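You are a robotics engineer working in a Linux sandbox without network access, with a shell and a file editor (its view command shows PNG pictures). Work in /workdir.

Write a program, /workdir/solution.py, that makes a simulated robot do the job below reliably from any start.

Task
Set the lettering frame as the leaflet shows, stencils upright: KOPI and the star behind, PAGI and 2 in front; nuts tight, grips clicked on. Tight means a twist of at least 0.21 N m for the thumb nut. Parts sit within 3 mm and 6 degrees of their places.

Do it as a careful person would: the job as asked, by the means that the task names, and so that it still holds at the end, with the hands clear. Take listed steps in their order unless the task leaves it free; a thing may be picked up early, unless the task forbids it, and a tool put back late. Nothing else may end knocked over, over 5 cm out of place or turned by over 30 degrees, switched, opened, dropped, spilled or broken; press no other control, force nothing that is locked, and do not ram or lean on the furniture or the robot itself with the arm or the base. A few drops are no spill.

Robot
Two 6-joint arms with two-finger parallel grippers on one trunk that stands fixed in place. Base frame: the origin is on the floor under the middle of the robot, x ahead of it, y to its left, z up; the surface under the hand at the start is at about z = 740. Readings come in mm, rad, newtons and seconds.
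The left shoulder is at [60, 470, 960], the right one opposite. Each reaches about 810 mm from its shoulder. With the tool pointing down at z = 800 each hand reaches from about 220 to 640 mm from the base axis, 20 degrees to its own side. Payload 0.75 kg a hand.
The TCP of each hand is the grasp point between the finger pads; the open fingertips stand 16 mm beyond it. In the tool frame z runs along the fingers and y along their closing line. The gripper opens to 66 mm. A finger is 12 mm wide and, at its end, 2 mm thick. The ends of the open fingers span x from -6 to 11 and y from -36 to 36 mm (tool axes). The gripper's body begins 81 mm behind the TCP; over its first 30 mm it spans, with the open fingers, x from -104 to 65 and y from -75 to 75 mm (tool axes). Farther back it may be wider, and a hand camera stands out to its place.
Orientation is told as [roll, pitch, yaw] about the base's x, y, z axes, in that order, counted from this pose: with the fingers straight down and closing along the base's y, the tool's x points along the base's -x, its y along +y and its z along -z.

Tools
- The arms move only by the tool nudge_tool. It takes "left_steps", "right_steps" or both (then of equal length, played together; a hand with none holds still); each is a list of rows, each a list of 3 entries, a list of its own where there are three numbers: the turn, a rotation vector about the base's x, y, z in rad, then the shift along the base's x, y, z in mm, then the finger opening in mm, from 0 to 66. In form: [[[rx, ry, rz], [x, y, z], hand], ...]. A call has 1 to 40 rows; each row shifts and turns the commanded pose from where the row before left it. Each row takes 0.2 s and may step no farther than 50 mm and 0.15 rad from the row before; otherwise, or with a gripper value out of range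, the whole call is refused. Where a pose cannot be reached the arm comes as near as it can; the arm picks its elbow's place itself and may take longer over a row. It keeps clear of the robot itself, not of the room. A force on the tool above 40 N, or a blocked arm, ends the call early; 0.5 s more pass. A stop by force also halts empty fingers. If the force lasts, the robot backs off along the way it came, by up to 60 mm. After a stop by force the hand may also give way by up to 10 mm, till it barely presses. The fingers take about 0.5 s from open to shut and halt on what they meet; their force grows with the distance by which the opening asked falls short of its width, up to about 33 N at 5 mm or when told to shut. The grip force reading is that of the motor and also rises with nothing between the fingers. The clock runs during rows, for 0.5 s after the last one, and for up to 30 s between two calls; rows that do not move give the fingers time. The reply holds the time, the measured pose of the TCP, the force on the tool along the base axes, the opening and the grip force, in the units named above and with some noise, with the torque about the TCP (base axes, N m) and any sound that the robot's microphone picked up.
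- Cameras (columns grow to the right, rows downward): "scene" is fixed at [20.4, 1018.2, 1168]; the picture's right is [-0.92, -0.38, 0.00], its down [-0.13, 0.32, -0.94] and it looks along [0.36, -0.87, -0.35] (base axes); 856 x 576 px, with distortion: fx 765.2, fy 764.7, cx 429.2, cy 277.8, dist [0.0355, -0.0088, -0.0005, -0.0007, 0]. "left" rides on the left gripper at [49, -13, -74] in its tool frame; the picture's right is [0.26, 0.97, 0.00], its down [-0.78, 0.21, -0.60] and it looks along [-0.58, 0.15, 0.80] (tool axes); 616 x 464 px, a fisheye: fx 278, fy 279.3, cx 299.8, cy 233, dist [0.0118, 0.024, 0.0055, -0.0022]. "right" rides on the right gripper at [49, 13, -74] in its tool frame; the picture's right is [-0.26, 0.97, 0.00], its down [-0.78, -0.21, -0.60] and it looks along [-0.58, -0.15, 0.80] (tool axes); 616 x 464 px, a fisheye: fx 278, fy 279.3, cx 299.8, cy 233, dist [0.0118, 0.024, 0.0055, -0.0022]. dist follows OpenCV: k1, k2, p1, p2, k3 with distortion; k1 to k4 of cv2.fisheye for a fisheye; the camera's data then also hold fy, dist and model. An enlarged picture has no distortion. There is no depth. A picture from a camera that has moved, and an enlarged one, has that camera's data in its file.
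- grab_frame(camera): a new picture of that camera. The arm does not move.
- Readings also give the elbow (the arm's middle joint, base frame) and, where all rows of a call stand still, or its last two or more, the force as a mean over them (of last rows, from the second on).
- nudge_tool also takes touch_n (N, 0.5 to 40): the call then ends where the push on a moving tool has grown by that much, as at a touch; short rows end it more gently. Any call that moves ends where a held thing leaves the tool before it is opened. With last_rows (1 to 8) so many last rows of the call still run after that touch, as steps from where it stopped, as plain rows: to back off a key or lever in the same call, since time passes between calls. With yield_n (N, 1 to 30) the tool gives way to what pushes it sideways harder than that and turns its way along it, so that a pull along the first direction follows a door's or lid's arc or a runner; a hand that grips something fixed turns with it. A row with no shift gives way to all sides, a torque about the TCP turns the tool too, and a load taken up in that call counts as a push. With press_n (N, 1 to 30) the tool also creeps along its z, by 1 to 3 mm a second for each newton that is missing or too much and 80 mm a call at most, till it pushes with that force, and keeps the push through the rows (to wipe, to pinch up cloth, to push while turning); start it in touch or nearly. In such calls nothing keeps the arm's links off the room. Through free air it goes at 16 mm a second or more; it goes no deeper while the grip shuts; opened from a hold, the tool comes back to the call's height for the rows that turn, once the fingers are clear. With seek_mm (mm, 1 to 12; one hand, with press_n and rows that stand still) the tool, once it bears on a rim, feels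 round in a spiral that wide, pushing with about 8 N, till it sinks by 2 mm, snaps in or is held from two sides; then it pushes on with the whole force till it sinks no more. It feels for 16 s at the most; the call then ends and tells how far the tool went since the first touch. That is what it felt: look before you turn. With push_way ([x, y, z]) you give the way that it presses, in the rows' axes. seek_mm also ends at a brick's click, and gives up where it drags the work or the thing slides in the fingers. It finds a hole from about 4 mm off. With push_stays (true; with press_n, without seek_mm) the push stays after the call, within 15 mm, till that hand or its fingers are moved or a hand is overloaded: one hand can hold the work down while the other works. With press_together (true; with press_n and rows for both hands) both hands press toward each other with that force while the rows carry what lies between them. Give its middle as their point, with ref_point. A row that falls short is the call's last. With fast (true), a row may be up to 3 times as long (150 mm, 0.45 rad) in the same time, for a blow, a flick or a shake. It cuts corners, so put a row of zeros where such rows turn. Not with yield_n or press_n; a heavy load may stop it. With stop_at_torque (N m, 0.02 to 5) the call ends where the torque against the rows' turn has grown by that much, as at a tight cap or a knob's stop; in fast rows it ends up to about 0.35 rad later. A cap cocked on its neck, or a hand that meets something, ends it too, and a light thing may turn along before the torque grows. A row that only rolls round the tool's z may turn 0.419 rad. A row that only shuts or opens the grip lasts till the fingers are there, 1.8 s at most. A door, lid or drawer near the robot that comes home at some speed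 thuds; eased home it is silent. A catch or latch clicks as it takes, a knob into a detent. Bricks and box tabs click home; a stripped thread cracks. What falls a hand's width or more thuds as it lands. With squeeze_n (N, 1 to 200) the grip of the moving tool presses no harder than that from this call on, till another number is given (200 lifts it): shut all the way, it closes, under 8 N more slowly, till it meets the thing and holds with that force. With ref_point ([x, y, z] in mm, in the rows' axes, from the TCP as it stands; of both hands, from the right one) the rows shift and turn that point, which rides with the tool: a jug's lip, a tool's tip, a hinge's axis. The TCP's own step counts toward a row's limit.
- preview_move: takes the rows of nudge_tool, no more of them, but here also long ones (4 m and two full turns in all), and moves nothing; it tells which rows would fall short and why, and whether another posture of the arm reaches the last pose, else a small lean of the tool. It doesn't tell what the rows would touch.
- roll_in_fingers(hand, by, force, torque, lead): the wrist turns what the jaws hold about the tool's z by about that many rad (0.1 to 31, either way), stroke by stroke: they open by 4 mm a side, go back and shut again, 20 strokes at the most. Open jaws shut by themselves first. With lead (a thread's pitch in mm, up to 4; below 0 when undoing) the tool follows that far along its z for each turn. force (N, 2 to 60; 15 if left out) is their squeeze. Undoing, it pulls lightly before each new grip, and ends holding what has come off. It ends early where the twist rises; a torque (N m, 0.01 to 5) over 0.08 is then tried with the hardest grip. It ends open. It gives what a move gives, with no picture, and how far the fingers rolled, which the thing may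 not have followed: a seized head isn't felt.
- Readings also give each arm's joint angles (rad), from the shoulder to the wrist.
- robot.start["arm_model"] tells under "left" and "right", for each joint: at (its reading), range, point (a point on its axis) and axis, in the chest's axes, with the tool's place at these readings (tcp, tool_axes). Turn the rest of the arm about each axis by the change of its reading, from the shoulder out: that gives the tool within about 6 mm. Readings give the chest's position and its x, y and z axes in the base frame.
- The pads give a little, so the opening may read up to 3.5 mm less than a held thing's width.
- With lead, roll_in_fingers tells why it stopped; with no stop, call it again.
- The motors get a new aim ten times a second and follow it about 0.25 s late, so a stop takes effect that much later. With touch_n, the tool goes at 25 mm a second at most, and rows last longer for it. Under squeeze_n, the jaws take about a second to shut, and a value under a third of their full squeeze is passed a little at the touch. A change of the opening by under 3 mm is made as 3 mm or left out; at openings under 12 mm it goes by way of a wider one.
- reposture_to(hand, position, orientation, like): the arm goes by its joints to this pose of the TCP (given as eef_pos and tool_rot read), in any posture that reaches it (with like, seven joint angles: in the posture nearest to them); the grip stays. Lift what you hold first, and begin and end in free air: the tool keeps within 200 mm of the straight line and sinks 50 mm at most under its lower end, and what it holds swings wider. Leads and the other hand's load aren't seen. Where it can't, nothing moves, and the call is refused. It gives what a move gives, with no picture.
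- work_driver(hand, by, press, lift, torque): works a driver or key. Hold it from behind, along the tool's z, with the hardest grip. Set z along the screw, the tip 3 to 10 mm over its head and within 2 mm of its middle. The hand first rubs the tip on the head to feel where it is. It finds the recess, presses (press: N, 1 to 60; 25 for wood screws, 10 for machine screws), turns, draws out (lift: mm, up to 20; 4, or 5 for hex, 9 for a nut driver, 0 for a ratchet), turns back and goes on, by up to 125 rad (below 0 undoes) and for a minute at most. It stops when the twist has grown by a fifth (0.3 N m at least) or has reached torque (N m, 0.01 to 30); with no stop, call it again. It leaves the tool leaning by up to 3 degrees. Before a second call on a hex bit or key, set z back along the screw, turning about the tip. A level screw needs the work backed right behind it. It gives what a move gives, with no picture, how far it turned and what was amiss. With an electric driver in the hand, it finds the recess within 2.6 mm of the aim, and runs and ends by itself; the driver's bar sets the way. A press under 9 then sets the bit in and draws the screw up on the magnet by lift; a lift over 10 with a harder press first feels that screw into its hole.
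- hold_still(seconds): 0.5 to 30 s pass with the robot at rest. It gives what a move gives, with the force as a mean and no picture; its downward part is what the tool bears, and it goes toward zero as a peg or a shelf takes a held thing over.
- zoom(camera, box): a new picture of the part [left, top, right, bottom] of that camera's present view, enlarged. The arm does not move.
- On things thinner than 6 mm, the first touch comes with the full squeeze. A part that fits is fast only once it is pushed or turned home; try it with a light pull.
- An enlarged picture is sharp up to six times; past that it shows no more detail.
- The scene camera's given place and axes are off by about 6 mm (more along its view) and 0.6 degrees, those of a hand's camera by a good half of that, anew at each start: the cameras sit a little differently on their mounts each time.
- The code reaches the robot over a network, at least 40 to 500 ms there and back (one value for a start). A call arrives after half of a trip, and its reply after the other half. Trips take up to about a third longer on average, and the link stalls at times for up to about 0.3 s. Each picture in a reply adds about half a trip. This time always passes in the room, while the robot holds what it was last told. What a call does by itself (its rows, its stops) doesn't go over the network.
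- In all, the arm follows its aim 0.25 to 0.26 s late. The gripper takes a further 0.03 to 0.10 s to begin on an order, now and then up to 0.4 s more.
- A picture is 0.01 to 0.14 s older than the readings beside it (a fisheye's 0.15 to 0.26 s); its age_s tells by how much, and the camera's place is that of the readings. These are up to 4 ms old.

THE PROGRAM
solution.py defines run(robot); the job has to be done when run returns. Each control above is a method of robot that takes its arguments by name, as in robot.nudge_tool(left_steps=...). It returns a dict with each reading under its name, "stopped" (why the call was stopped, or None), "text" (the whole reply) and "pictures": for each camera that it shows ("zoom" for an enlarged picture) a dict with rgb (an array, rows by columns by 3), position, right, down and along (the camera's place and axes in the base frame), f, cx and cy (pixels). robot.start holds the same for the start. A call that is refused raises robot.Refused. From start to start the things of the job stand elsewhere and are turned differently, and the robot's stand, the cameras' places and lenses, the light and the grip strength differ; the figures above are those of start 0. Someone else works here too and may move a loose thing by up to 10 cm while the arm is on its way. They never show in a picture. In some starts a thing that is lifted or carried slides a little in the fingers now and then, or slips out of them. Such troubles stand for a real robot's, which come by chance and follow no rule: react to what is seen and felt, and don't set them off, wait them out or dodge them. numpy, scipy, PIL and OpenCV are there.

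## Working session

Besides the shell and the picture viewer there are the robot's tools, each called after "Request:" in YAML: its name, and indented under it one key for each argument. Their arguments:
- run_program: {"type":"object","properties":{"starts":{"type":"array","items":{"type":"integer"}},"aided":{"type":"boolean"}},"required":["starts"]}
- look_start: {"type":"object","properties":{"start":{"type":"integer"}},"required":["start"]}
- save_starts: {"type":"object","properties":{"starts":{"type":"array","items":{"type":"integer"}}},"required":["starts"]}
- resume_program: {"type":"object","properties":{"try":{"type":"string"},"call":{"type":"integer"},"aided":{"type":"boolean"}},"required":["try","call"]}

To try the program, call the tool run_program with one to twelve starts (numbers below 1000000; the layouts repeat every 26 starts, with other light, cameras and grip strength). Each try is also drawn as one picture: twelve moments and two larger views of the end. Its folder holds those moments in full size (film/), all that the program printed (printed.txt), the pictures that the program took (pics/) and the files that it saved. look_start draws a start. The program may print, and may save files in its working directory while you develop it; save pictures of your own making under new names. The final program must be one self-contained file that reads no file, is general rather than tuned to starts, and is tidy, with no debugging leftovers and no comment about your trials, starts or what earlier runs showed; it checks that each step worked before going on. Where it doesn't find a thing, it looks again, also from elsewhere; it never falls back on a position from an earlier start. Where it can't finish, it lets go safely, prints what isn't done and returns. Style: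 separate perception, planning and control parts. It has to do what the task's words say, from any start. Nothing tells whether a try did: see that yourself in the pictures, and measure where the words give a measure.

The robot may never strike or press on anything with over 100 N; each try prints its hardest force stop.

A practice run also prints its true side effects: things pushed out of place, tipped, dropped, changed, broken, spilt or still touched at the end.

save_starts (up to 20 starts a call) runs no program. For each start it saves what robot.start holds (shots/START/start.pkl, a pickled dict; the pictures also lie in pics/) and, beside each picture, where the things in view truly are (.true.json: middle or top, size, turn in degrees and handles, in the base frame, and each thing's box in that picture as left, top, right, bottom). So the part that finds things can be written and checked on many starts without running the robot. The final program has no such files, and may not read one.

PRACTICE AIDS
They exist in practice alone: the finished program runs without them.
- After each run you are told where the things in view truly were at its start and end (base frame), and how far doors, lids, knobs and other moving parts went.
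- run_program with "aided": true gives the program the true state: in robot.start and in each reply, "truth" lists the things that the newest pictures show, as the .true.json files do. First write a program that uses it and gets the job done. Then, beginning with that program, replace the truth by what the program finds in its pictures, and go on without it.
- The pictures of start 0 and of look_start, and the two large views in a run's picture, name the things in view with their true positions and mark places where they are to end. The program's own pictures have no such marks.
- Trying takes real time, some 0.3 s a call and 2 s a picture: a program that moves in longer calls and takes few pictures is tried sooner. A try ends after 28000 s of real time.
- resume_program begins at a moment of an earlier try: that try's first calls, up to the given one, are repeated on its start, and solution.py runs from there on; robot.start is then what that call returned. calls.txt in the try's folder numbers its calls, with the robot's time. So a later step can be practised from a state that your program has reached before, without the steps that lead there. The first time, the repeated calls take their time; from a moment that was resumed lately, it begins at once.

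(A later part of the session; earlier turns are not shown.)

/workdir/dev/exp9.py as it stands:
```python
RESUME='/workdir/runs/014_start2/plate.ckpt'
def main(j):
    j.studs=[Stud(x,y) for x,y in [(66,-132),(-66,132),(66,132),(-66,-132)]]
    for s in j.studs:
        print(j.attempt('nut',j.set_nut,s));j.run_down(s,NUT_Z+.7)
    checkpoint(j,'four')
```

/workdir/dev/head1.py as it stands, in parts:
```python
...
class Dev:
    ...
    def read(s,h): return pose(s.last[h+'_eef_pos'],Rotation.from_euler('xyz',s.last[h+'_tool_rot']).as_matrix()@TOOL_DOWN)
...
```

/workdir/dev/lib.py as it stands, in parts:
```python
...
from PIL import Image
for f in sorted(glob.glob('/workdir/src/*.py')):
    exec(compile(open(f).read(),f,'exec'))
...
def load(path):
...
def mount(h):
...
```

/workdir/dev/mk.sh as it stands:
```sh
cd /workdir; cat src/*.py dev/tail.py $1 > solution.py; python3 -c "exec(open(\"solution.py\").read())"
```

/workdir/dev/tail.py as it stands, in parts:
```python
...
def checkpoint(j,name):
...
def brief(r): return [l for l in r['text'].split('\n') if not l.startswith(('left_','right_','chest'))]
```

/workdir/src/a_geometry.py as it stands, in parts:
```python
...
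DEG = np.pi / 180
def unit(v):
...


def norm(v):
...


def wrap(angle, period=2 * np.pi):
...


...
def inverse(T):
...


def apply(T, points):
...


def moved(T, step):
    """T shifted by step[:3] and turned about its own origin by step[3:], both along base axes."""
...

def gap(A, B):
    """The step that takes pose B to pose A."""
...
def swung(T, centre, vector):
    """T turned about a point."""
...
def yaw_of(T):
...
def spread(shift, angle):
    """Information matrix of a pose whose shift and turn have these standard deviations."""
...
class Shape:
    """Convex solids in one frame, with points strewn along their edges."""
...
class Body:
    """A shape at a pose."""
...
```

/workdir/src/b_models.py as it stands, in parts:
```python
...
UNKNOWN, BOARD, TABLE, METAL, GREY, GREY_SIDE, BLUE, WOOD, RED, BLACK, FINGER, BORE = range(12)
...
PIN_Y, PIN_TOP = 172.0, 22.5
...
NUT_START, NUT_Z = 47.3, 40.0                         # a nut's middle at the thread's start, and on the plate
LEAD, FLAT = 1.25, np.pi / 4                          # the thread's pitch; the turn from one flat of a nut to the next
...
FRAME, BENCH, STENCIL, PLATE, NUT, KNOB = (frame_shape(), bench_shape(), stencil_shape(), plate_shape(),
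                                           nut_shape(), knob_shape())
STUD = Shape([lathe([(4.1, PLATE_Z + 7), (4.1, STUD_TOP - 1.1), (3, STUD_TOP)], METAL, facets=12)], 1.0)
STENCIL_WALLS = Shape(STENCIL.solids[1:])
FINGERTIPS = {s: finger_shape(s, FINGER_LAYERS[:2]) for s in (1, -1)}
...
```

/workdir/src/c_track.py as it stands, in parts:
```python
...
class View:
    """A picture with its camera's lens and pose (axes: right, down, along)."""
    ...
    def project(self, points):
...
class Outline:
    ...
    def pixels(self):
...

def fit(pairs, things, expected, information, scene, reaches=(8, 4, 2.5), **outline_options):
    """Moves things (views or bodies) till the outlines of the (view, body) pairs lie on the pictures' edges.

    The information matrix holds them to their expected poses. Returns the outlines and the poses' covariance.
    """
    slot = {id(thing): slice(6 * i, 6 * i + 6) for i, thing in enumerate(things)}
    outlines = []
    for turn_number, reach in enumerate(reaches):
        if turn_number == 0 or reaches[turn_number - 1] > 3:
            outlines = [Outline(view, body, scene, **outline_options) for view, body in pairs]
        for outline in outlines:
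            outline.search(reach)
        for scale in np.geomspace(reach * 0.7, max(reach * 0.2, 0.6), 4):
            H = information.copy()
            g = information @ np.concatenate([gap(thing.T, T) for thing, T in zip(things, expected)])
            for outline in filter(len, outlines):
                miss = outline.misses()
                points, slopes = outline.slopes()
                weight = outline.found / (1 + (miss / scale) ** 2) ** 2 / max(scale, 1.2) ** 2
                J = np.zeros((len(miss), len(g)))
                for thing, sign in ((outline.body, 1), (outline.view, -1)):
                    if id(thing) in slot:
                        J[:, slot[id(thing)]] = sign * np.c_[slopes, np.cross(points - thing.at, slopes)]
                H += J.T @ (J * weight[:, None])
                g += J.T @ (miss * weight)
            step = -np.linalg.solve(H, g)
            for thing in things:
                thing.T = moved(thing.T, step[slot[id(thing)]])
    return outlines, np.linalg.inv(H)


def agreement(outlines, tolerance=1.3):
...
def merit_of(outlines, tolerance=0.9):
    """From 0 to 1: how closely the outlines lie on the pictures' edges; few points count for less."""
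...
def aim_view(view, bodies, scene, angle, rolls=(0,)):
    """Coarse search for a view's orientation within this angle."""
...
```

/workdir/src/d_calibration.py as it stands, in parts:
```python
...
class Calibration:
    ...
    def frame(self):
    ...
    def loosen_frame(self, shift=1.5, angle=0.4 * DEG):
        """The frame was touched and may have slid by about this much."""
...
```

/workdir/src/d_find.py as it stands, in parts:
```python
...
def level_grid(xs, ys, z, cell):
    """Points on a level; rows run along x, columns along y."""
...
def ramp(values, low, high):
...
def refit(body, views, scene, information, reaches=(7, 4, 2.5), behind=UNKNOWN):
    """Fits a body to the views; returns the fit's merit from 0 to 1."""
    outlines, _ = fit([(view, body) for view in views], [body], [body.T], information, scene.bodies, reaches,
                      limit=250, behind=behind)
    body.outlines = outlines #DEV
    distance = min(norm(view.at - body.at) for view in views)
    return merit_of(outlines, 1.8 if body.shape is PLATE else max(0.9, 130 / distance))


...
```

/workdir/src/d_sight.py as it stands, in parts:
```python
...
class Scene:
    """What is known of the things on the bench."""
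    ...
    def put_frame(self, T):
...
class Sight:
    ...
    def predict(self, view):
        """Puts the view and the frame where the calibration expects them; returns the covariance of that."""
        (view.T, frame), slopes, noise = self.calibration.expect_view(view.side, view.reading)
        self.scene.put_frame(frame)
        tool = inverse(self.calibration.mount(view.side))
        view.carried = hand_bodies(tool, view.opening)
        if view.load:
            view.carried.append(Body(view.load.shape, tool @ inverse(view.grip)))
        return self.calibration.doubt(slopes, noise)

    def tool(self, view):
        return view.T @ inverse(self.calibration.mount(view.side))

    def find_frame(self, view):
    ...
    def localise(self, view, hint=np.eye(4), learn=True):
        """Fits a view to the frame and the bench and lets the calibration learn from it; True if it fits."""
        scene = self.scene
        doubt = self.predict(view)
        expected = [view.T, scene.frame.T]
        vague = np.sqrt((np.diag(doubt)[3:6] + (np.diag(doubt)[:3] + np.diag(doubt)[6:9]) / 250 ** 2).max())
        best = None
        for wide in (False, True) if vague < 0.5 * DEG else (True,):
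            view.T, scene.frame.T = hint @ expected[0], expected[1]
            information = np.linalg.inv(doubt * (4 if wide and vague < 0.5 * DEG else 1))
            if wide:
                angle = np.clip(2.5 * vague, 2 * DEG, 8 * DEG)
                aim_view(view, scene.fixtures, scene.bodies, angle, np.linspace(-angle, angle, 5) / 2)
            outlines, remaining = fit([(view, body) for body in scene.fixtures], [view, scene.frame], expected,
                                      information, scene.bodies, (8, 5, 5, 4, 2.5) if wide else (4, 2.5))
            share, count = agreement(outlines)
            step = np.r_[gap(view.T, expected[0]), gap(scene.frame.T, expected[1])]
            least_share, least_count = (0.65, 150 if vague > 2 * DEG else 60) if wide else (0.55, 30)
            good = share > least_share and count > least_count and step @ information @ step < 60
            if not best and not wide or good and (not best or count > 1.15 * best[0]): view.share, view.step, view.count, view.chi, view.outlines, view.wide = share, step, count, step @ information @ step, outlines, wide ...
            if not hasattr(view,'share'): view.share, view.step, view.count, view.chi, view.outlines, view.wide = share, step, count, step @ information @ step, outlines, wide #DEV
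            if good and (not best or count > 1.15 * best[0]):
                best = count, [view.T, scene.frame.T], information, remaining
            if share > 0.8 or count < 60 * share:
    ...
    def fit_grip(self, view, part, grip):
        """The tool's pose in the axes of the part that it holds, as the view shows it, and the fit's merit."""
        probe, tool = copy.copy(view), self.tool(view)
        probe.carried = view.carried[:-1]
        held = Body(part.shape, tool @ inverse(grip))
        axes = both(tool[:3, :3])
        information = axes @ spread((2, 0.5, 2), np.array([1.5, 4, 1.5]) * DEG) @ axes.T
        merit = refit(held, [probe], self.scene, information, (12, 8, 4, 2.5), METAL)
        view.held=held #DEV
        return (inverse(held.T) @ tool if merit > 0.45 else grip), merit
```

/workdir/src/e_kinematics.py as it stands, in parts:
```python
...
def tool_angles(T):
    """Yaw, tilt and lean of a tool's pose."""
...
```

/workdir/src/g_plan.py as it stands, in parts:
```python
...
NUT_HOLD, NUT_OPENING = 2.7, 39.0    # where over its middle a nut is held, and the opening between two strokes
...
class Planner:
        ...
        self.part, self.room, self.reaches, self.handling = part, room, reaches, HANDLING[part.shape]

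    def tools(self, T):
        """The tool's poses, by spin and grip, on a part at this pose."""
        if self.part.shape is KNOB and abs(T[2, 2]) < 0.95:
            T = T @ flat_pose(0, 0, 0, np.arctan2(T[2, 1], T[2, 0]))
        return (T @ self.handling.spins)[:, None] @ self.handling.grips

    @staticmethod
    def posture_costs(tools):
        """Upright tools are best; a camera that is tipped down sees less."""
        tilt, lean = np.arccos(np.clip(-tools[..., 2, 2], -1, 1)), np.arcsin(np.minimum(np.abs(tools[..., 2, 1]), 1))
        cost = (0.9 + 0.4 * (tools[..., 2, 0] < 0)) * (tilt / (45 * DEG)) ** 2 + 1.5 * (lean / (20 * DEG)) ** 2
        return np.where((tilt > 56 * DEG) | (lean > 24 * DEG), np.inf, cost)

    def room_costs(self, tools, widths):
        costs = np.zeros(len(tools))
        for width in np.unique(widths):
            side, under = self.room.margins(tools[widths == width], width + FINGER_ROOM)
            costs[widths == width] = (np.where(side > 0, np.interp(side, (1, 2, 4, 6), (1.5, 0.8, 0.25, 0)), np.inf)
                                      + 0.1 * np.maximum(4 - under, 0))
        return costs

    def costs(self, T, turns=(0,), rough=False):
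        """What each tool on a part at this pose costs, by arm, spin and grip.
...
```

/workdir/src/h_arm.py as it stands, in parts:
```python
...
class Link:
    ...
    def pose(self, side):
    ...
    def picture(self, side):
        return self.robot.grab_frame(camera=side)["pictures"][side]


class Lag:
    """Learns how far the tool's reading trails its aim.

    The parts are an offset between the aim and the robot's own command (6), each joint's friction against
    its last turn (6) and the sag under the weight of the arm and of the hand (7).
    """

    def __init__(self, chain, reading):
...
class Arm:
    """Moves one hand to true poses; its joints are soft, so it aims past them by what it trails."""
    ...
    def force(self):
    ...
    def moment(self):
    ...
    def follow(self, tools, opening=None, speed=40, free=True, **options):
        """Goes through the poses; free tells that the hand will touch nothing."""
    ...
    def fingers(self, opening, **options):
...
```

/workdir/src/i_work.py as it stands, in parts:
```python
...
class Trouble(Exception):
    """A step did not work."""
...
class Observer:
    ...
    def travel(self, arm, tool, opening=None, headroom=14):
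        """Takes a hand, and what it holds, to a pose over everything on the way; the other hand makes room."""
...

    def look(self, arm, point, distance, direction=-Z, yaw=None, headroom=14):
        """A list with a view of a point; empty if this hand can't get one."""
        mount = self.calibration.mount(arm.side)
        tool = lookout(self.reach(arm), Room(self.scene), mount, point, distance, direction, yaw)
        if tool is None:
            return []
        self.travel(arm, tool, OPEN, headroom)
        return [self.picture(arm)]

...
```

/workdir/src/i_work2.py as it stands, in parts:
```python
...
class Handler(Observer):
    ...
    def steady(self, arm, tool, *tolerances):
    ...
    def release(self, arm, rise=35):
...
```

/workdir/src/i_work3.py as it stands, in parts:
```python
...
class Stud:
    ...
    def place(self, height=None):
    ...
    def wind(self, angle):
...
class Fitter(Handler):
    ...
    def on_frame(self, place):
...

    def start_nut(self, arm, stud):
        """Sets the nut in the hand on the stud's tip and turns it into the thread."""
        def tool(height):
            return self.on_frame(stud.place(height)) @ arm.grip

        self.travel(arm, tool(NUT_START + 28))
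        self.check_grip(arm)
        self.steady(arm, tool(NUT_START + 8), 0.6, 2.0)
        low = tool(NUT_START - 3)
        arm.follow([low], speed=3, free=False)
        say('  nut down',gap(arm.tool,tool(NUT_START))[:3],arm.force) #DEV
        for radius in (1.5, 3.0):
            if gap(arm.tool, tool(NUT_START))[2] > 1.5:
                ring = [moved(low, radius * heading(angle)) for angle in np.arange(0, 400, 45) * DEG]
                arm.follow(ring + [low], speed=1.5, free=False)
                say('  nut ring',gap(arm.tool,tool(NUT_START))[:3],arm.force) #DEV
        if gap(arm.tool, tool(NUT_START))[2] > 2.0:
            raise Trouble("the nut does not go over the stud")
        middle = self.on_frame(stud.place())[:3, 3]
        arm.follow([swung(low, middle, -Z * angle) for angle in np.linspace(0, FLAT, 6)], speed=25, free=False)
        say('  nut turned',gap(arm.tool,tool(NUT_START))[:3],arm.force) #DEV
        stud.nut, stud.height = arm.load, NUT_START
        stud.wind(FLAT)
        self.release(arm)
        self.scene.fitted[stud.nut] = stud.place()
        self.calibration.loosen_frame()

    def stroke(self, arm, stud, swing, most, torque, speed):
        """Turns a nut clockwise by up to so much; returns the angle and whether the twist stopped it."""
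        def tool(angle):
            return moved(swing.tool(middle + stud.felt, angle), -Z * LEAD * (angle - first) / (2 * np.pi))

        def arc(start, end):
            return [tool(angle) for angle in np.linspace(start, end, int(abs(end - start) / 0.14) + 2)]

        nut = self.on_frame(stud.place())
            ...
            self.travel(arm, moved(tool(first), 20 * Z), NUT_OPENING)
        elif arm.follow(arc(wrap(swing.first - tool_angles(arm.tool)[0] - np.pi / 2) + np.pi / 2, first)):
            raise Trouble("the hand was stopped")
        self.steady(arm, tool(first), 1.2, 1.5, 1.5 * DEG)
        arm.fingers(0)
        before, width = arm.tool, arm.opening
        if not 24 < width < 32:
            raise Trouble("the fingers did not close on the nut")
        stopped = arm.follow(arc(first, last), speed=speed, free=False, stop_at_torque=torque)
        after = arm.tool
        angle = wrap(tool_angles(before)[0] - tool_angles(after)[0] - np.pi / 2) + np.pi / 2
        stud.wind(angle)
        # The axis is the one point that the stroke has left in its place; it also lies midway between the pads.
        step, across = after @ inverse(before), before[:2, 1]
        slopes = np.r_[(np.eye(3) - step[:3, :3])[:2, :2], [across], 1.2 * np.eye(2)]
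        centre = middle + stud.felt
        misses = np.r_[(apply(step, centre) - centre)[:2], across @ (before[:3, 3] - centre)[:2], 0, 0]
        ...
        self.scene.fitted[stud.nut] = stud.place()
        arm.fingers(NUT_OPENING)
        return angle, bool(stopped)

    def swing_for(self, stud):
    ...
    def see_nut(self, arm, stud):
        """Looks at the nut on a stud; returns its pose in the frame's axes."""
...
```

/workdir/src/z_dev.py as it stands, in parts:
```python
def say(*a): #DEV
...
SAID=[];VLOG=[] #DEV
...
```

```bash
cd /workdir; python3 - <<'E'
def sub(f,a,b):
    p='/workdir/src/'+f+'.py';s=open(p).read();assert a in s,(f,a);open(p,'w').write(s.replace(a,b,1))
sub('d_sight','''        tool = inverse(self.calibration.mount(view.side))
''','''        view.mount = self.calibration.mount(view.side)
        tool = inverse(view.mount)
''')
sub('d_sight','''    def tool(self, view):
        return view.T @ inverse(self.calibration.mount(view.side))
''','''    @staticmethod
    def enlarged(picture, view):
        """The view of an enlarged picture that was taken from the same place as this view."""
        close = View(picture)
        step = inverse(view.told) @ close.told
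        close.T, close.mount = view.T @ step, view.mount @ step
        close.carried = [Body(body.shape, inverse(step) @ body.T) for body in view.carried]
        return close
''')
sub('d_sight','probe, tool = copy.copy(view), self.tool(view)','probe, tool = copy.copy(view), view.T @ inverse(view.mount)')
sub('d_sight','''        merit = refit(held, [probe], self.scene, information, (12, 8, 4, 2.5), METAL)
''','''        reaches = (12, 8, 4, 2.5) if view.fisheye else (24, 12, 6, 3)
        merit = refit(held, [probe], self.scene, information, reaches, METAL)
''')
sub('d_find','''    distance = min(norm(view.at - body.at) for view in views)
    return merit_of(outlines, 1.8 if body.shape is PLATE else max(0.9, 130 / distance))
''','''    magnification = max(view.focal[0] / norm(view.at - apply(body.T, body.shape.middle)) for view in views)
    return merit_of(outlines, 1.8 if body.shape is PLATE else np.clip(0.47 * magnification, 0.9, 2.5))
''')
sub('d_sight','''        return (inverse(held.T) @ tool if merit > 0.45 else grip), merit
''','''        return (inverse(held.T) @ tool if merit > 0.45 else grip), merit

    def fit_post(self, view, shape, T):
        """How far a stud or pin truly stands from this pose, or None if the view does not show it."""
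        post = Body(shape, T)
        others = Scene()
        others.frame, others.bench, others.parts = Body(FLAT_FRAME, self.scene.frame.T), self.scene.bench, self.scene.parts
        merit = refit(post, [view], others, spread((2, 2, 0.01), 1e-4), (24, 12, 6, 3))
        say('  post',round(merit,2),gap(post.T,T)[:3]) #DEV
        return gap(post.T, T)[:3] if merit > 0.4 else None
''')
sub('b_models','STENCIL_WALLS =','FLAT_FRAME = Shape([solid for solid in FRAME.solids if solid.corners[:, 2].max() < PIN_TOP], 200)\nSTENCIL_WALLS =')
sub('h_arm','''["pictures"][side]
''','''["pictures"][side]

    def zoom(self, side, pixels):
        """An enlarged picture of the square around these pixels."""
        low, high = pixels.min(0), pixels.max(0)
        half = np.clip((high - low).max() / 2, 50, 200)
        middle = np.clip((low + high) / 2, half, np.array([615, 463]) - half)
        corners = np.r_[middle - half, middle + half].astype(int).tolist()
        return self.robot.zoom(camera=side, box=corners)["pictures"]["zoom"]
''')
sub('i_work','''    def look(self,''','''    def close_up(self, arm, view, points):
        """An enlarged view of these points, from where a view was just taken."""
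        return self.sight.enlarged(self.link.zoom(arm.side, view.project(points)), view)

    def look(self,''')
p='/workdir/src/i_work3.py';s=open(p).read()
a=s.index('    def start_nut');b=s.index('    def stroke')
s=s[:a]+'''    def sight_post(self, arm, shape, place):
        """Looks closely at the part in the hand and at the stud or pin that is to take it.

        Returns where the post's tip is and the direction in which the camera saw it.
        """
        post = self.on_frame(pose((*place[:2, 3], 0)))
        tip = apply(post, Z * shape.corners[:, 2].max())
        over = self.on_frame(place) @ arm.grip
        over = moved(over, Z * (tip[2] + 20 - apply(self.on_frame(place), arm.load.shape.corners)[:, 2].min()))
        eye = (over @ self.calibration.mount(arm.side))[:3, 3] - tip
        self.travel(arm, moved(over, -unit(eye * (1, 1, 0)) * np.interp(norm(eye[:2]) / eye[2], (0.4, 0.9), (20, 0))))
        view = self.picture(arm)
        post = self.on_frame(pose((*place[:2, 3], 0)))
        held = apply(arm.tool @ inverse(arm.grip), arm.load.shape.corners)
        close = self.close_up(arm, view, np.r_[held, apply(post, 1.05 * shape.corners)])
        before=arm.grip #DEV
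        arm.grip, merit = self.sight.fit_grip(close, arm.load, arm.grip)
        d=gap(inverse(arm.grip),inverse(before));say('  grip',round(merit,2),d[:3],d[3:]/DEG,'view',len(VLOG)-1,view.placed,round(view.share,2),view.count) #DEV
        shift = self.sight.fit_post(close, shape, post)
        tip = apply(post, Z * shape.corners[:, 2].max())
        if shift is not None:
            tip += shift + gap(arm.tool, view.T @ inverse(view.mount))[:3]
        return tip, unit(tip - view.at)

    def feel_in(self, arm, shape, place):
        """Taps the part in the hand on a stud or pin till its bore drops over the tip; returns the tool's pose there.

        The first tap lands beside the bore and tells the tip's height. Each miss makes its surroundings less likely.
        """
        tip, ray = self.sight_post(arm, shape, place)
        part = self.on_frame(place)
        level = moved(part @ arm.grip, tip - apply(part, Z * arm.load.shape.corners[:, 2].min()))
        mouth = apply(inverse(arm.grip), Z * arm.load.shape.corners[:, 2].min())
        grid = level_grid((-5, 5), (-5, 5), 0, 0.25)
        aim, drift, tops = 5.5 * unit(level[:3, 1] * (1, 1, 0)), np.zeros(3), []
        for _ in range(16):
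            down = moved(level, aim - drift - 9 * Z)
            if arm.follow([moved(down, 20 * Z)], speed=12, free=False) or arm.follow([down], speed=5, free=False):
                raise Trouble("the hand was stopped")
            landed = apply(arm.tool, mouth) - tip
            say('  tap',aim[:2],landed,arm.force) #DEV
            if tops and landed[2] < np.median(tops) - 2.2:
                return moved(level, landed)
            if not tops:
                likely = np.exp(-0.5 * ((grid - ray * np.clip(landed[2], -2, 2) / ray[2])[..., :2] ** 2).sum(-1) / 1.2 ** 2)
                likely += 0.02
            likely *= 1 - 0.9 * ramp(np.linalg.norm((grid - landed)[..., :2], axis=-1), 1.8, 0.8)
            tops.append(landed[2])
            drift += (0.8 if len(tops) == 1 else 0.5) * (landed - aim) * (1, 1, 0)
            aim = grid[np.unravel_index(ndimage.gaussian_filter(likely, 4).argmax(), likely.shape)]
        raise Trouble("the part does not go over its post")

    def start_nut(self, arm, stud):
        """Sets the nut in the hand on the stud's tip and turns it into the thread."""
        tool = self.feel_in(arm, STUD, stud.place())
        middle = (tool @ inverse(arm.grip))[:3, 3]
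        stud.felt = middle - self.on_frame(stud.place(NUT_START))[:3, 3]
        arm.follow([swung(moved(tool, -6 * Z), middle, -Z * angle) for angle in np.linspace(0, FLAT, 6)], speed=25, free=False)
        say('  nut turned',gap(arm.tool@inverse(arm.grip),pose(middle))[:3],arm.force,'felt',stud.felt) #DEV
        stud.felt[2] = 0
        stud.nut, stud.height = arm.load, NUT_START
        stud.wind(FLAT)
        self.release(arm)
        self.scene.fitted[stud.nut] = stud.place()
        self.calibration.loosen_frame()

'''+s[b:]
s=s.replace('def stroke(self, arm, stud, swing, most, torque, speed):','def stroke(self, arm, stud, swing, most, torque, speed, push=6):')
s=s.replace("stopped = arm.follow(arc(first, last), speed=speed, free=False, stop_at_torque=torque)","stopped = arm.follow([moved(T, -push * Z) for T in arc(first, last)], speed=speed, free=False,\n                             **({'stop_at_torque':torque} if torque else {}))")
s=s.replace("        arm.fingers(NUT_OPENING)\n        return","        arm.fingers(NUT_OPENING)\n        say('     spring',gap(arm.tool,after)[:3]) #DEV\n        return")
open(p,'w').write(s)
E
cat > dev/exp10.py <<'E'
RESUME='/workdir/runs/021_start2/hover.ckpt'
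def main(j):
    s=j.s;arm=j.arms['left']
    j.start_nut(arm,s);arm,sw=j.swing_for(s);j.see_nut(arm,s);checkpoint(j,'on')
    for tq,push in ((0,0),(0,6),(.3,6)):
        say(tq,push);s.felt*=0
        for k in range(3): j.stroke(arm,s,sw,9,tq,30,push)
        arm.follow([moved(arm.tool,25*Z)]);j.see_nut(arm,s)
    print('\n'.join(SAID))
E
sh dev/mk.sh dev/exp10.py
```

```text
(no output)
```

Request:
resume_program:
  try: "021_start2"
  call: 323

```text
start 2: the program ran to its end; ended at 602 s after 76 calls; force stops 0; side effects: none; picture: runs/023_start2/film.png
truly, at the start (base frame, mm): letter k stencil middle [463.0, -162.0, 760.0], turned -90.0 degrees; letter o stencil middle [297.0, -234.0, 760.0], turned -90.0 degrees; letter p stencil middle [546.0, -90.0, 760.0], turned -90.0 degrees; letter i stencil middle [380.0, -162.0, 760.0], turned -90.0 degrees; star stencil middle [546.0, -234.0, 760.0], turned -90.0 degrees; letter p stencil middle [297.0, -90.0, 760.0], turned -90.0 degrees; letter a stencil middle [380.0, -234.0, 760.0], turned -90.0 degrees; letter g stencil middle [546.0, -162.0, 760.0], turned -90.0 degrees; letter i stencil middle [463.0, -90.0, 760.0], turned -90.0 degrees; number two stencil middle [297.0, -162.0, 760.0], turned -90.0 degrees; clamp plate middle [421.0, 485.0, 765.0], turned 0.0 degrees; thumb nut middle [321.0, 196.0, 760.0], turned 5.0 degrees; thumb nut middle [312.0, 319.0, 760.0], turned 1.0 degrees; thumb nut middle [302.0, 99.0, 760.0], turned -73.0 degrees; thumb nut middle [284.0, 41.0, 760.0], turned 135.0 degrees; lifting grip middle [226.0, 391.0, 753.0], turned 166.0 degrees
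truly, at the end (base frame, mm): letter k stencil middle [490.0, 250.0, 766.0], turned -90.0 degrees; letter o stencil middle [489.0, 206.0, 766.0], turned -90.0 degrees; letter p stencil middle [489.0, 160.0, 766.0], turned -90.0 degrees; letter i stencil middle [410.0, 117.0, 766.0], turned -91.0 degrees; star stencil middle [488.0, 72.0, 766.0], turned -91.0 degrees; letter p stencil middle [411.0, 250.0, 766.0], turned -90.0 degrees; letter a stencil middle [411.0, 206.0, 766.0], turned -90.0 degrees; letter g stencil middle [411.0, 162.0, 766.0], turned -90.0 degrees; letter i stencil middle [489.0, 117.0, 766.0], turned -90.0 degrees; number two stencil middle [410.0, 73.0, 766.0], turned -90.0 degrees; clamp plate middle [449.0, 161.0, 779.0], turned 90.0 degrees; thumb nut middle [321.0, 196.0, 760.0], turned 5.0 degrees; thumb nut middle [312.0, 319.0, 760.0], turned 1.0 degrees; thumb nut middle [515.0, 29.0, 796.0], turned -24.0 degrees; thumb nut middle [284.0, 41.0, 760.0], turned 136.0 degrees; lifting grip middle [226.0, 391.0, 753.0], turned 166.0 degrees
  grip 0.76 [ 0.1  0.1 -0.9] [ 0.1 -1.6  0.3] view 0 True 1.0 51
  post 0.69 [-1.6 -0.1 -0. ]
  tap [-0.   5.5] [2.1 6.3 0.7] [-8.5  9.3 11.1]
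  tap [-0.5  0. ] [-1.5 -3.5  1. ] [-10.   10.1  11. ]
  tap [-0.5  0. ] [1.8 1.4 0.6] [-8.9  8.5 11. ]
  tap [-0.5 -0.2] [-2.1 -2.8  0.7] [ 9.  -9.8  3.4]
  tap [-0.5  0. ] [-0.   1.8  0.3] [-7.4  7.8 10.4]
  tap [-0.5 -0.5] [-0.6  0.3 -3.8] [ 3.8 -5.3 11. ]
  nut turned [ 0.6  0.4 -0.4] [-2.3  2.1  3.8] felt [-2.1 -0.1  1.2]
swing left 30 90
  [1] left NOT PLACED 0.98 42 2 [ 0.2 -0.   0.2] [-0.  -0.1  0. ]
  nut seen True 0.87 [-1.3 -0.2  1.  -0.1 -0.1 -0.4] view 1 slide [-0.2  0.4 -0.1]
CHECKPOINT on t 496.8
0 0
  stroke   0  90 w26.8/26.8 h46.83 miss [-1.6 -1.9 -0.1] felt [-0.9 -0. ] F [-7.9  4.   0.2] Mz 0.11 t 504.9
     spring [-0.1  0.5 -0.3]
  stroke   0  91 w26.8/26.8 h46.52 miss [-0.8 -0.9  0.6] felt [-1.8  0. ] F [-11.9   7.6   3. ] Mz 0.09 t 514.5
     spring [ 0.   0.5 -0.3]
  stroke   1  90 w26.8/26.8 h46.21 miss [-0.7 -1.6  0.9] felt [-2.4  0.2] F [-9.   6.2  0.6] Mz 0.11 t 524.2
     spring [-0.2  0.7 -0.4]
  [2] left NOT PLACED 1.0 41 3 [-0.1 -0.  -0.1] [-0.1  0.1  0.1]
  nut seen True 0.78 [-3.   0.1  1.1 -0.8 -1.6 -0.8] view 2 slide [-0.2  0.4 -0.1]
0 6
  stroke   0  90 w26.8/26.8 h45.89 miss [-1.2 -2.2 -0.6] felt [-1.7 -0.2] F [-13.6  12.1   6.2] Mz 0.11 t 538.0
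     spring [-0.   0.6 -0.1]
  stroke   1  89 w26.8/26.8 h45.58 miss [-0.3 -0.3 -0.6] felt [-2.5 -0.1] F [-13.7  10.8   7.2] Mz 0.09 t 548.5
     spring [ 0.   0.5 -0.2]
  stroke   0  90 w26.8/26.8 h45.27 miss [-0.1 -0.4 -0.7] felt [-2.9  0.2] F [-14.3  11.4   7.8] Mz 0.08 t 558.9
     spring [-0.   0.5 -0.3]
  [3] left NOT PLACED 1.0 44 1 [ 0.1 -0.   0.1] [-0.1 -0.1  0.1]
  nut seen True 0.81 [-4.1  1.   1.   0.4 -2.1 -0.3] view 3 slide [-0.2  0.4 -0.1]
0.3 6
  stroke   0  90 w26.8/26.8 h44.95 miss [-1.3 -2.5 -1.4] felt [-1.8  0.3] F [-13.4   9.    5.8] Mz 0.12 t 574.6
     spring [ 0.1  0.5 -0.3]
  stroke   0  90 w26.8/26.8 h44.64 miss [-0.4 -0.6 -0.3] felt [-2.5  0.2] F [-12.4  10.1   6.3] Mz 0.07 t 584.2
     spring [ 0.1  0.5 -0.3]
  stroke   0  91 w26.8/26.8 h44.33 miss [-0.1  0.3 -0.3] felt [-2.8  0.2] F [-14.   11.    8.6] Mz 0.06 t 595.5
     spring [-0.2  0.5 -0.3]
  [4] left NOT PLACED 1.0 36 0 [ 0. -0.  0.] [-0. -0.  0.]
  nut seen True 0.85 [-3.4  0.8  1.3 -1.3 -0.9 -0.7] view 4 slide [-0.2  0.4 -0.1]
```

```bash
cd /workdir; python3 - <<'E'
def sub(f,a,b):
    p='/workdir/src/'+f+'.py';s=open(p).read();assert a in s,(f,a);open(p,'w').write(s.replace(a,b,1))
sub('c_track','reaches=(8, 4, 2.5), **outline_options):','reaches=(8, 4, 2.5), riders=(), **outline_options):')
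sub('c_track','''    The information matrix holds them to their expected poses. Returns the outlines and the poses' covariance.
''','''    The information matrix holds them to their expected poses; the riders go with the last of the things.
    Returns the outlines and the poses' covariance.
''')
sub('c_track','''((outline.body, 1), (outline.view, -1)):''','''((things[-1] if outline.body in riders else outline.body, 1), (outline.view, -1)):''')
sub('c_track','''            for thing in things:
                thing.T = moved(thing.T, step[slot[id(thing)]])
''','''            for thing in things:
                before, thing.T = thing.T, moved(thing.T, step[slot[id(thing)]])
            for rider in riders:
                rider.T = things[-1].T @ inverse(before) @ rider.T
''')
sub('d_sight','''            view.T, scene.frame.T = hint @ expected[0], expected[1]
''','''            view.T = hint @ expected[0]
            scene.put_frame(expected[1])
''')
sub('d_sight','aim_view(view, scene.fixtures, scene.bodies,','aim_view(view, landmarks, scene.bodies,')
sub('d_sight','''            outlines, remaining = fit([(view, body) for body in scene.fixtures], [view, scene.frame], expected,
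                                      information, scene.bodies, (8, 5, 5, 4, 2.5) if wide else (4, 2.5))
''','''            outlines, remaining = fit([(view, body) for body in landmarks], [view, scene.frame], expected, information,
                                      scene.bodies, (8, 5, 5, 4, 2.5) if wide else (4, 2.5), list(scene.fitted))
''')
sub('d_sight','''        best = None
''','''        best, landmarks = None, scene.fixtures + [part for part in scene.fitted if part.shape is PLATE]
''')
sub('i_work3','''            down = moved(level, aim - drift - 9 * Z)
            if arm.follow([moved(down, 20 * Z)], speed=12, free=False) or arm.follow([down], speed=5, free=False):
                raise Trouble("the hand was stopped")
''','''            self.steady(arm, moved(level, aim - drift + 9 * Z), 0.6, 4.0)
            over = apply(arm.tool, mouth) - tip
            if arm.follow([moved(level, aim - drift - (4 + self.give(arm, 5)) * Z)], speed=5, free=False):
                raise Trouble("the hand was stopped")
''')
sub('i_work3',"say('  tap',aim[:2],landed,arm.force)","say('  tap',aim[:2],over,landed,arm.force)")
sub('i_work3',"drift += (0.8 if len(tops) == 1 else 0.5) * (landed - aim) * (1, 1, 0)","drift += ((landed - over) * (1, 1, 0) - drift) / (len(tops) + 0.5)")
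sub('i_work3','''    def sight_post(''','''    @staticmethod
    def give(arm, force):
        """About how far the hand has to aim below what it touches to press with this force."""
        return force * (norm((arm.tool[:3, 3] - arm.chain.shoulder)[:2]) / 600) ** 2

    def sight_post(''')
sub('i_work3','moved(tool, -6 * Z), middle','moved(tool, -self.give(arm, 6) * Z), middle')
sub('i_work3','torque, speed, push=6):','torque, speed):')
sub('i_work3','''        stopped = arm.follow([moved(T, -push * Z) for T in arc(first, last)], speed=speed, free=False,
                             **({'stop_at_torque':torque} if torque else {}))''','''        path = [moved(T, -self.give(arm, 5.5) * Z) for T in arc(first, last)]
        stopped = arm.follow(path, speed=speed, free=False, stop_at_torque=torque)''')
sub('i_work3',"        say('     spring',gap(arm.tool,after)[:3]) #DEV\n","")
E
sh dev/mk.sh dev/exp9.py
```

```text
(no output)
```

Request:
resume_program:
  try: "014_start2"
  call: 307

```text
start 2: the program ran to its end; ended at 1337 s after 404 calls; force stops 0; side effects: none; picture: runs/024_start2/film.png
truly, at the start (base frame, mm): letter k stencil middle [463.0, -162.0, 760.0], turned -90.0 degrees; letter o stencil middle [297.0, -234.0, 760.0], turned -90.0 degrees; letter p stencil middle [546.0, -90.0, 760.0], turned -90.0 degrees; letter i stencil middle [380.0, -162.0, 760.0], turned -90.0 degrees; star stencil middle [546.0, -234.0, 760.0], turned -90.0 degrees; letter p stencil middle [297.0, -90.0, 760.0], turned -90.0 degrees; letter a stencil middle [380.0, -234.0, 760.0], turned -90.0 degrees; letter g stencil middle [546.0, -162.0, 760.0], turned -90.0 degrees; letter i stencil middle [463.0, -90.0, 760.0], turned -90.0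 degrees; number two stencil middle [297.0, -162.0, 760.0], turned -90.0 degrees; clamp plate middle [421.0, 485.0, 765.0], turned 0.0 degrees; thumb nut middle [321.0, 196.0, 760.0], turned 5.0 degrees; thumb nut middle [312.0, 319.0, 760.0], turned 1.0 degrees; thumb nut middle [302.0, 99.0, 760.0], turned -73.0 degrees; thumb nut middle [284.0, 41.0, 760.0], turned 135.0 degrees; lifting grip middle [226.0, 391.0, 753.0], turned 166.0 degrees
truly, at the end (base frame, mm): letter k stencil middle [491.0, 248.0, 766.0], turned -90.0 degrees; letter o stencil middle [490.0, 203.0, 766.0], turned -90.0 degrees; letter p stencil middle [490.0, 158.0, 766.0], turned -90.0 degrees; letter i stencil middle [412.0, 115.0, 766.0], turned -91.0 degrees; star stencil middle [489.0, 70.0, 766.0], turned -91.0 degrees; letter p stencil middle [412.0, 248.0, 766.0], turned -90.0 degrees; letter a stencil middle [413.0, 203.0, 766.0], turned -90.0 degrees; letter g stencil middle [412.0, 160.0, 766.0], turned -91.0 degrees; letter i stencil middle [490.0, 114.0, 766.0], turned -90.0 degrees; number two stencil middle [411.0, 71.0, 766.0], turned -90.0 degrees; clamp plate middle [451.0, 159.0, 779.0], turned 90.0 degrees; thumb nut middle [518.0, 290.0, 793.0], turned -168.0 degrees; thumb nut middle [386.0, 292.0, 793.0], turned -79.0 degrees; thumb nut middle [516.0, 26.0, 793.0], turned 11.0 degrees; thumb nut middle [384.0, 28.0, 793.0], turned 12.0 degrees; lifting grip middle [226.0, 391.0, 753.0], turned 166.0 degrees
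True
True
True
True
```

```bash
cd /workdir; awk '/stroke/{n++; if(n%5!=1) next} {print}' runs/024_start2/said.txt | cut -c1-170; tail -1 runs/024_start2/calls.txt
```

```text
pick nut left 27.5 [173  21   0] seen 0.73 [-0.9 -0.8  0.4] t 457.5
  miss [-0.5 -0.9  0.5] opening 26.8 shift [ 0.1  0.1 -0.3]
  grip 0.74 [ 0.8  0.3 -1.4] [-0.  -2.6  0. ] view 1 True 0.76 138
  post 0.68 [-0.7 -0.3 -0. ]
  tap [-0.   5.5] [0.7 5.7 7.4] [1.1 4.9 0.3] [ 2.1 -3.3 12.1]
  tap [-0.2  0. ] [-0.8  1.  10.2] [-0.9  0.1 -3.8] [-10.9  11.    9.2]
  nut turned [0.6 0.5 0. ] [ 1.2 -2.3  2. ] felt [-2.1  0.   1.2]
swing left 30 90
  stroke  -0  89 w26.8/26.8 h46.83 miss [-0.1 -0.8  0.8] felt [-1.7 -0.6] F [-9.4  6.5  3.9] Mz 0.10 t 491.7
  stroke   0  90 w26.8/26.8 h45.27 miss [ 0.  -0.7  0.8] felt [-1.5 -0.7] F [-13.8  10.8   7.8] Mz 0.10 t 546.6
  stroke   0  90 w26.8/26.8 h43.71 miss [ 0.   0.4 -1.3] felt [-1.5 -0.7] F [-11.1   7.3   4.8] Mz 0.08 t 598.7
  stroke   0  90 w26.8/26.8 h42.14 miss [ 0.4  0.5 -0.3] felt [-1.2 -1.4] F [-13.   10.7   8. ] Mz 0.06 t 651.7
  stroke   0  56 w26.8/26.8 h40.70 miss [ 0.2  1.  -0.1] felt [-0.9 -1.5] F [-17.   15.5  13. ] Mz 0.02 t 708.3
  nut seen True 0.8 [-1.6  0.2  1.  -0.  -1.   0.4] view 2 slide [-0.7 -0.5 -0.1]
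pick nut left 27.5 [-21  -7   0] seen 0.77 [-0.3  0.2 -0.2] t 717.3
  miss [-0.  -0.1  1.2] opening 26.8 shift [0.2 0.2 0.1]
  grip 0.68 [-0.8 -0.1 -1.6] [-1.  -1.1  0.1] view 4 True 0.77 134
  post 0.76 [-0.6  1.1 -0. ]
  tap [-0.   5.5] [-0.   5.1 10. ] [-0.3  4.8  0.8] [-4.5  3.8 21.3]
  tap [0. 0.] [0.2 0.7 9.2] [-0.  -0.4 -2.9] [-3.   1.3 16.1]
  nut turned [-0.1  0.3 -0.2] [-6.4  3.9  9. ] felt [-0.2  0.3  2.7]
swing left 0 180
  stroke  -1 180 w26.8/26.8 h44.12 miss [-0.2  0.7  1.3] felt [-0.3  0.2] F [-6.9  5.  12.9] Mz 0.00 t 825.7
  stroke  -1 180 w26.8/26.8 h41.00 miss [-0.   0.3 -2. ] felt [-0.5 -0.1] F [-4.8  2.  10.4] Mz 0.12 t 913.0
  nut seen True 0.84 [-1.1  0.9  1.7 -1.2 -0.7  0. ] view 5 slide [ 0.5 -1.2 -0.3]
pick nut left 27.5 [72 -4 -2] seen 0.73 [ 0.8 -1.4  0. ] t 938.0
  miss [ 0.8 -0.5 -1.1] opening 27.1 shift [-0.3  0.1 -0.3]
  grip 0.7 [ 0.7 -0.  -1.4] [-0.4 -3.8  0.3] view 7 True 0.76 71
  post 0.8 [-1.2  0.6 -0. ]
  tap [-0.   5.5] [0.7 6.1 8.9] [1.7 5.7 0.3] [ 0.4  1.2 14.1]
  tap [0. 0.] [-0.2 -0.4 10.4] [-0.4  0.2 -3.6] [ 3.8 -2.4 11.5]
  nut turned [ 0.4  0.4 -0.1] [ 6.9 -2.7  6.1] felt [-1.6  1.   1.9]
swing left 0 180
  stroke  -0 180 w26.8/26.8 h44.78 miss [-0.5  0.7  1.5] felt [-1.5  1.1] F [-7.3  2.9  7. ] Mz 0.06 t 1025.0
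  stroke  -0 180 w26.8/26.8 h41.65 miss [ 0.1 -0.2  1.1] felt [-0.4  1.1] F [-2.9  2.  10.1] Mz 0.01 t 1104.6
  nut seen True 0.85 [-1.4  1.1  0.8 -0.6 -0.6 -0.1] view 8 slide [ 0.2 -1.  -0.4]
pick nut left 27.5 [69 -5 -2] seen 0.74 [ 1.2 -2.2  0.1] t 1140.7
  miss [ 1.  -0.   0.9] opening 27.1 shift [ 0.7 -0.3 -0.3]
  grip 0.61 [-0.5  0.  -1.7] [-0.2 -3.   0.6] view 10 True 0.89 130
  post 0.74 [-1.   0.1 -0. ]
  tap [-3.9  3.9] [-4.2  3.6 10.2] [-3.2  1.8  0.2] [-0.9  3.2 11.7]
  tap [0. 0.] [-0.2  1.3  9.1] [-0.   0.1 -3.9] [ 3.  -2.7  9. ]
  nut turned [-0.1  0.3 -0.2] [-8.8 12.3  5.5] felt [-1.   0.1  1.8]
swing left 0 180
  stroke  -0 180 w26.8/26.8 h45.30 miss [0.4 0.3 1.3] felt [-0.9  0.4] F [-4.1  4.8  1.8] Mz 0.08 t 1204.1
  stroke   0 180 w26.8/26.8 h42.17 miss [ 0.2 -1.  -2.1] felt [-1.3  0. ] F [ 4.4 -5.1  6.8] Mz 0.04 t 1286.3
  nut seen True 0.86 [-1.1  0.8  1.3 -0.7 -0.7 -0.1] view 11 slide [-0.1 -2.1 -0.6]
CHECKPOINT four t 1336.8
711 1336.9 s grab_frame
```

```bash
cd /workdir; cat > dev/exp11.py <<'E'
RESUME='/workdir/runs/024_start2/four.ckpt'
def main(j):
    s=j.studs[1];arm,sw=j.swing_for(s)
    j.stroke(arm,s,sw,2.6,.3,30);hi=0
    for k in range(3):
        nut=j.on_frame(s.place());m=nut[:3,3]+s.felt;a=wrap(sw.first-yaw_of(nut)-FLAT/2+.1,FLAT)+FLAT/2-.1;a0=a
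        b=wrap(sw.first-tool_angles(arm.tool)[0]-np.pi/2)+np.pi/2
        arm.follow([sw.tool(m,x) for x in np.linspace(b,a,30)]);j.steady(arm,sw.tool(m,a),1,1.5);arm.fingers(0);L=[]
        while a<179*DEG:
            a+=(5 if not hi else 1.5)*DEG;T=moved(sw.tool(m,a),-1.5*Z);arm.follow([T],free=False)
            L.append('%.0f:%.2f/%.1f'%(a/DEG,arm.moment[2],gap(arm.tool,T)[5]/DEG))
            if abs(arm.moment[2])>.2 or hi: hi+=1;L[-1]+='/%.1f'%arm.opening
            B=[b for b in brief(j.link.readings) if not b.startswith(('time','left joints'))]
            if B: L.append(str(B))
            if hi>30 or 'crack' in j.link.readings['text']: break
        s.wind(a-a0);say(k,'h %.2f'%s.height,' '.join(L));arm.fingers(40)
        if hi: break
    arm.follow([moved(arm.tool,25*Z)]);j.see_nut(arm,s)
    print('\n'.join(SAID))
E
sh dev/mk.sh dev/exp11.py
```

```text
(no output)
```

Request:
resume_program:
  try: "024_start2"
  call: 711

```text
start 2: the program ran to its end; ended at 1434 s after 94 calls; force stops 0; side effects: none; picture: runs/025_start2/film.png
truly, at the start (base frame, mm): letter k stencil middle [463.0, -162.0, 760.0], turned -90.0 degrees; letter o stencil middle [297.0, -234.0, 760.0], turned -90.0 degrees; letter p stencil middle [546.0, -90.0, 760.0], turned -90.0 degrees; letter i stencil middle [380.0, -162.0, 760.0], turned -90.0 degrees; star stencil middle [546.0, -234.0, 760.0], turned -90.0 degrees; letter p stencil middle [297.0, -90.0, 760.0], turned -90.0 degrees; letter a stencil middle [380.0, -234.0, 760.0], turned -90.0 degrees; letter g stencil middle [546.0, -162.0, 760.0], turned -90.0 degrees; letter i stencil middle [463.0, -90.0, 760.0], turned -90.0 degrees; number two stencil middle [297.0, -162.0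, 760.0], turned -90.0 degrees; clamp plate middle [421.0, 485.0, 765.0], turned 0.0 degrees; thumb nut middle [321.0, 196.0, 760.0], turned 5.0 degrees; thumb nut middle [312.0, 319.0, 760.0], turned 1.0 degrees; thumb nut middle [302.0, 99.0, 760.0], turned -73.0 degrees; thumb nut middle [284.0, 41.0, 760.0], turned 135.0 degrees; lifting grip middle [226.0, 391.0, 753.0], turned 166.0 degrees
truly, at the end (base frame, mm): letter k stencil middle [490.0, 248.0, 766.0], turned -90.0 degrees; letter o stencil middle [490.0, 203.0, 766.0], turned -90.0 degrees; letter p stencil middle [490.0, 158.0, 766.0], turned -90.0 degrees; letter i stencil middle [411.0, 115.0, 766.0], turned -91.0 degrees; star stencil middle [489.0, 69.0, 766.0], turned -91.0 degrees; letter p stencil middle [412.0, 248.0, 766.0], turned -90.0 degrees; letter a stencil middle [412.0, 203.0, 766.0], turned -90.0 degrees; letter g stencil middle [412.0, 159.0, 766.0], turned -90.0 degrees; letter i stencil middle [489.0, 114.0, 766.0], turned -90.0 degrees; number two stencil middle [411.0, 70.0, 766.0], turned -90.0 degrees; clamp plate middle [451.0, 158.0, 779.0], turned 90.0 degrees; thumb nut middle [517.0, 290.0, 793.0], turned -168.0 degrees; thumb nut middle [385.0, 291.0, 792.0], turned -122.0 degrees; thumb nut middle [516.0, 26.0, 793.0], turned 11.0 degrees; thumb nut middle [384.0, 27.0, 793.0], turned 12.0 degrees; lifting grip middle [226.0, 391.0, 753.0], turned 166.0 degrees
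swing left 0 180
  stroke  -4 149 w26.8/26.8 h40.18 miss [ 0.3  0.1 -1.6] felt [-0.4  0.3] F [-5.9  4.5  7.2] Mz 0.02 t 1351.7
0 h 39.59 15:0.01/0.5 20:0.10/0.3 25:0.03/0.5 30:0.04/0.2 35:0.14/0.5 40:0.06/0.2 45:-0.03/0.1 50:-0.02/-0.4 55:0.06/0.4 60:0.06/0.4 65:0.08/-0.1 70:0.09/0.2 75:0.06/0.3 80:0.06/0.2 85:0.06/0.3 90:0.06/0.2 95:0.05/0.1 100:-0.01/-0.5 105:0.09/0.3 110:0.10/0.2 115:0.08/0.3 120:0.04/0.3 125:0.02/-0.1 130:0.09/0.4 135:0.03/0.3 140:0.06/0.5 145:0.06/0.4 150:-0.02/-0.0 155:0.08/0.2 160:0.10/0.2 165:0.03/0.4 170:0.05/0.2 175:0.04/0.2 180:0.04/0.2
1 h 39.28 5:0.05/0.4 10:0.04/0.4 15:0.09/0.7 20:0.13/0.7 25:0.18/1.1 30:0.14/0.8 35:0.14/0.8 40:0.18/1.2 45:0.24/1.4/26.8 46:0.18/1.3/26.8 48:0.22/1.1/26.8 49:0.31/1.6/26.8 51:0.29/1.6/26.8 52:0.30/1.7/26.8 54:0.27/1.4/26.8 55:0.30/1.8/26.8 57:0.31/1.7/26.8 58:0.35/1.9/26.8 60:0.31/2.0/26.8 61:0.31/2.1/26.8 63:0.32/2.1/26.8 64:0.34/2.4/26.8 66:0.36/2.4/26.8 67:0.37/2.3/26.8 69:0.42/2.6/26.8 70:0.40/2.5/26.8 72:0.41/2.9/26.8 73:0.47/3.1/26.8 75:0.41/2.8/26.8 76:0.39/2.8/26.8 78:0.43/3.0/26.8 79:0.49/3.3/26.8 81:0.48/3.6/26.8 82:0.50/3.5/26.8 84:0.48/3.5/26.8 85:0.49/3.7/26.8 87:0.59/3.9/26.8 88:0.52/3.7/26.8 90:0.58/4.0/26.8
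  nut seen True 0.7 [  0.3   1.    0.8   0.8  -1.  -92.1] view 0 slide [-1.  -3.2 -0.4]
```

```bash
cd /workdir; cat > dev/exp11.py <<'E'
RESUME='/workdir/runs/024_start2/four.ckpt'
def main(j):
    la=Arm.lose_aim
    def lose(arm):
        say('   lag at stop',gap(arm.aim,arm.reading)[:3],brief(j.link.readings)[1:]);la(arm);say('   off before',arm.lag.state[:6]*[1,1,1,57,57,57])
    Arm.lose_aim=lose
    for p in range(3):
        for s in j.studs:
            arm,sw=j.swing_for(s);tot=0
            for k in range(9):
                a,stop=j.stroke(arm,s,sw,9,.3,20);tot+=a
                if stop: break
            T=moved(arm.tool,25*Z);arm.follow([T]);say('   up miss',gap(arm.tool,T)*[1,1,1,57,57,57],'off',arm.lag.state[:6]*[1,1,1,57,57,57],'TOTAL',round(tot/DEG))
            if p==0: j.see_nut(arm,s)
    Arm.lose_aim=la
    checkpoint(j,'tight')
E
sh dev/mk.sh dev/exp11.py
```

```text
(no output)
```

Request:
resume_program:
  try: "024_start2"
  call: 711

```text
start 2: the program ran to its end; ended at 1520 s after 77 calls; force stops 1, the hardest at 44 N; side effects: lf nut1 is still touched; picture: runs/026_start2/film.png
truly, at the start (base frame, mm): letter k stencil middle [463.0, -162.0, 760.0], turned -90.0 degrees; letter o stencil middle [297.0, -234.0, 760.0], turned -90.0 degrees; letter p stencil middle [546.0, -90.0, 760.0], turned -90.0 degrees; letter i stencil middle [380.0, -162.0, 760.0], turned -90.0 degrees; star stencil middle [546.0, -234.0, 760.0], turned -90.0 degrees; letter p stencil middle [297.0, -90.0, 760.0], turned -90.0 degrees; letter a stencil middle [380.0, -234.0, 760.0], turned -90.0 degrees; letter g stencil middle [546.0, -162.0, 760.0], turned -90.0 degrees; letter i stencil middle [463.0, -90.0, 760.0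], turned -90.0 degrees; number two stencil middle [297.0, -162.0, 760.0], turned -90.0 degrees; clamp plate middle [421.0, 485.0, 765.0], turned 0.0 degrees; thumb nut middle [321.0, 196.0, 760.0], turned 5.0 degrees; thumb nut middle [312.0, 319.0, 760.0], turned 1.0 degrees; thumb nut middle [302.0, 99.0, 760.0], turned -73.0 degrees; thumb nut middle [284.0, 41.0, 760.0], turned 135.0 degrees; lifting grip middle [226.0, 391.0, 753.0], turned 166.0 degrees
truly, at the end (base frame, mm): letter k stencil middle [495.0, 252.0, 766.0], turned -96.0 degrees; letter o stencil middle [490.0, 208.0, 766.0], turned -96.0 degrees; letter p stencil middle [485.0, 163.0, 766.0], turned -96.0 degrees; letter i stencil middle [403.0, 129.0, 766.0], turned -97.0 degrees; star stencil middle [475.0, 75.0, 766.0], turned -97.0 degrees; letter p stencil middle [417.0, 261.0, 766.0], turned -96.0 degrees; letter a stencil middle [413.0, 216.0, 766.0], turned -96.0 degrees; letter g stencil middle [408.0, 173.0, 766.0], turned -97.0 degrees; letter i stencil middle [480.0, 120.0, 766.0], turned -96.0 degrees; number two stencil middle [398.0, 84.0, 766.0], turned -96.0 degrees; clamp plate middle [446.0, 168.0, 779.0], turned 84.0 degrees; thumb nut middle [526.0, 292.0, 792.0], turned -91.0 degrees; thumb nut middle [395.0, 307.0, 792.0], turned -13.0 degrees; thumb nut middle [497.0, 30.0, 792.0], turned 109.0 degrees; thumb nut middle [366.0, 44.0, 792.0], turned 102.0 degrees; lifting grip middle [226.0, 391.0, 753.0], turned 166.0 degrees
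FAILED Trouble('the hand was stopped')
```

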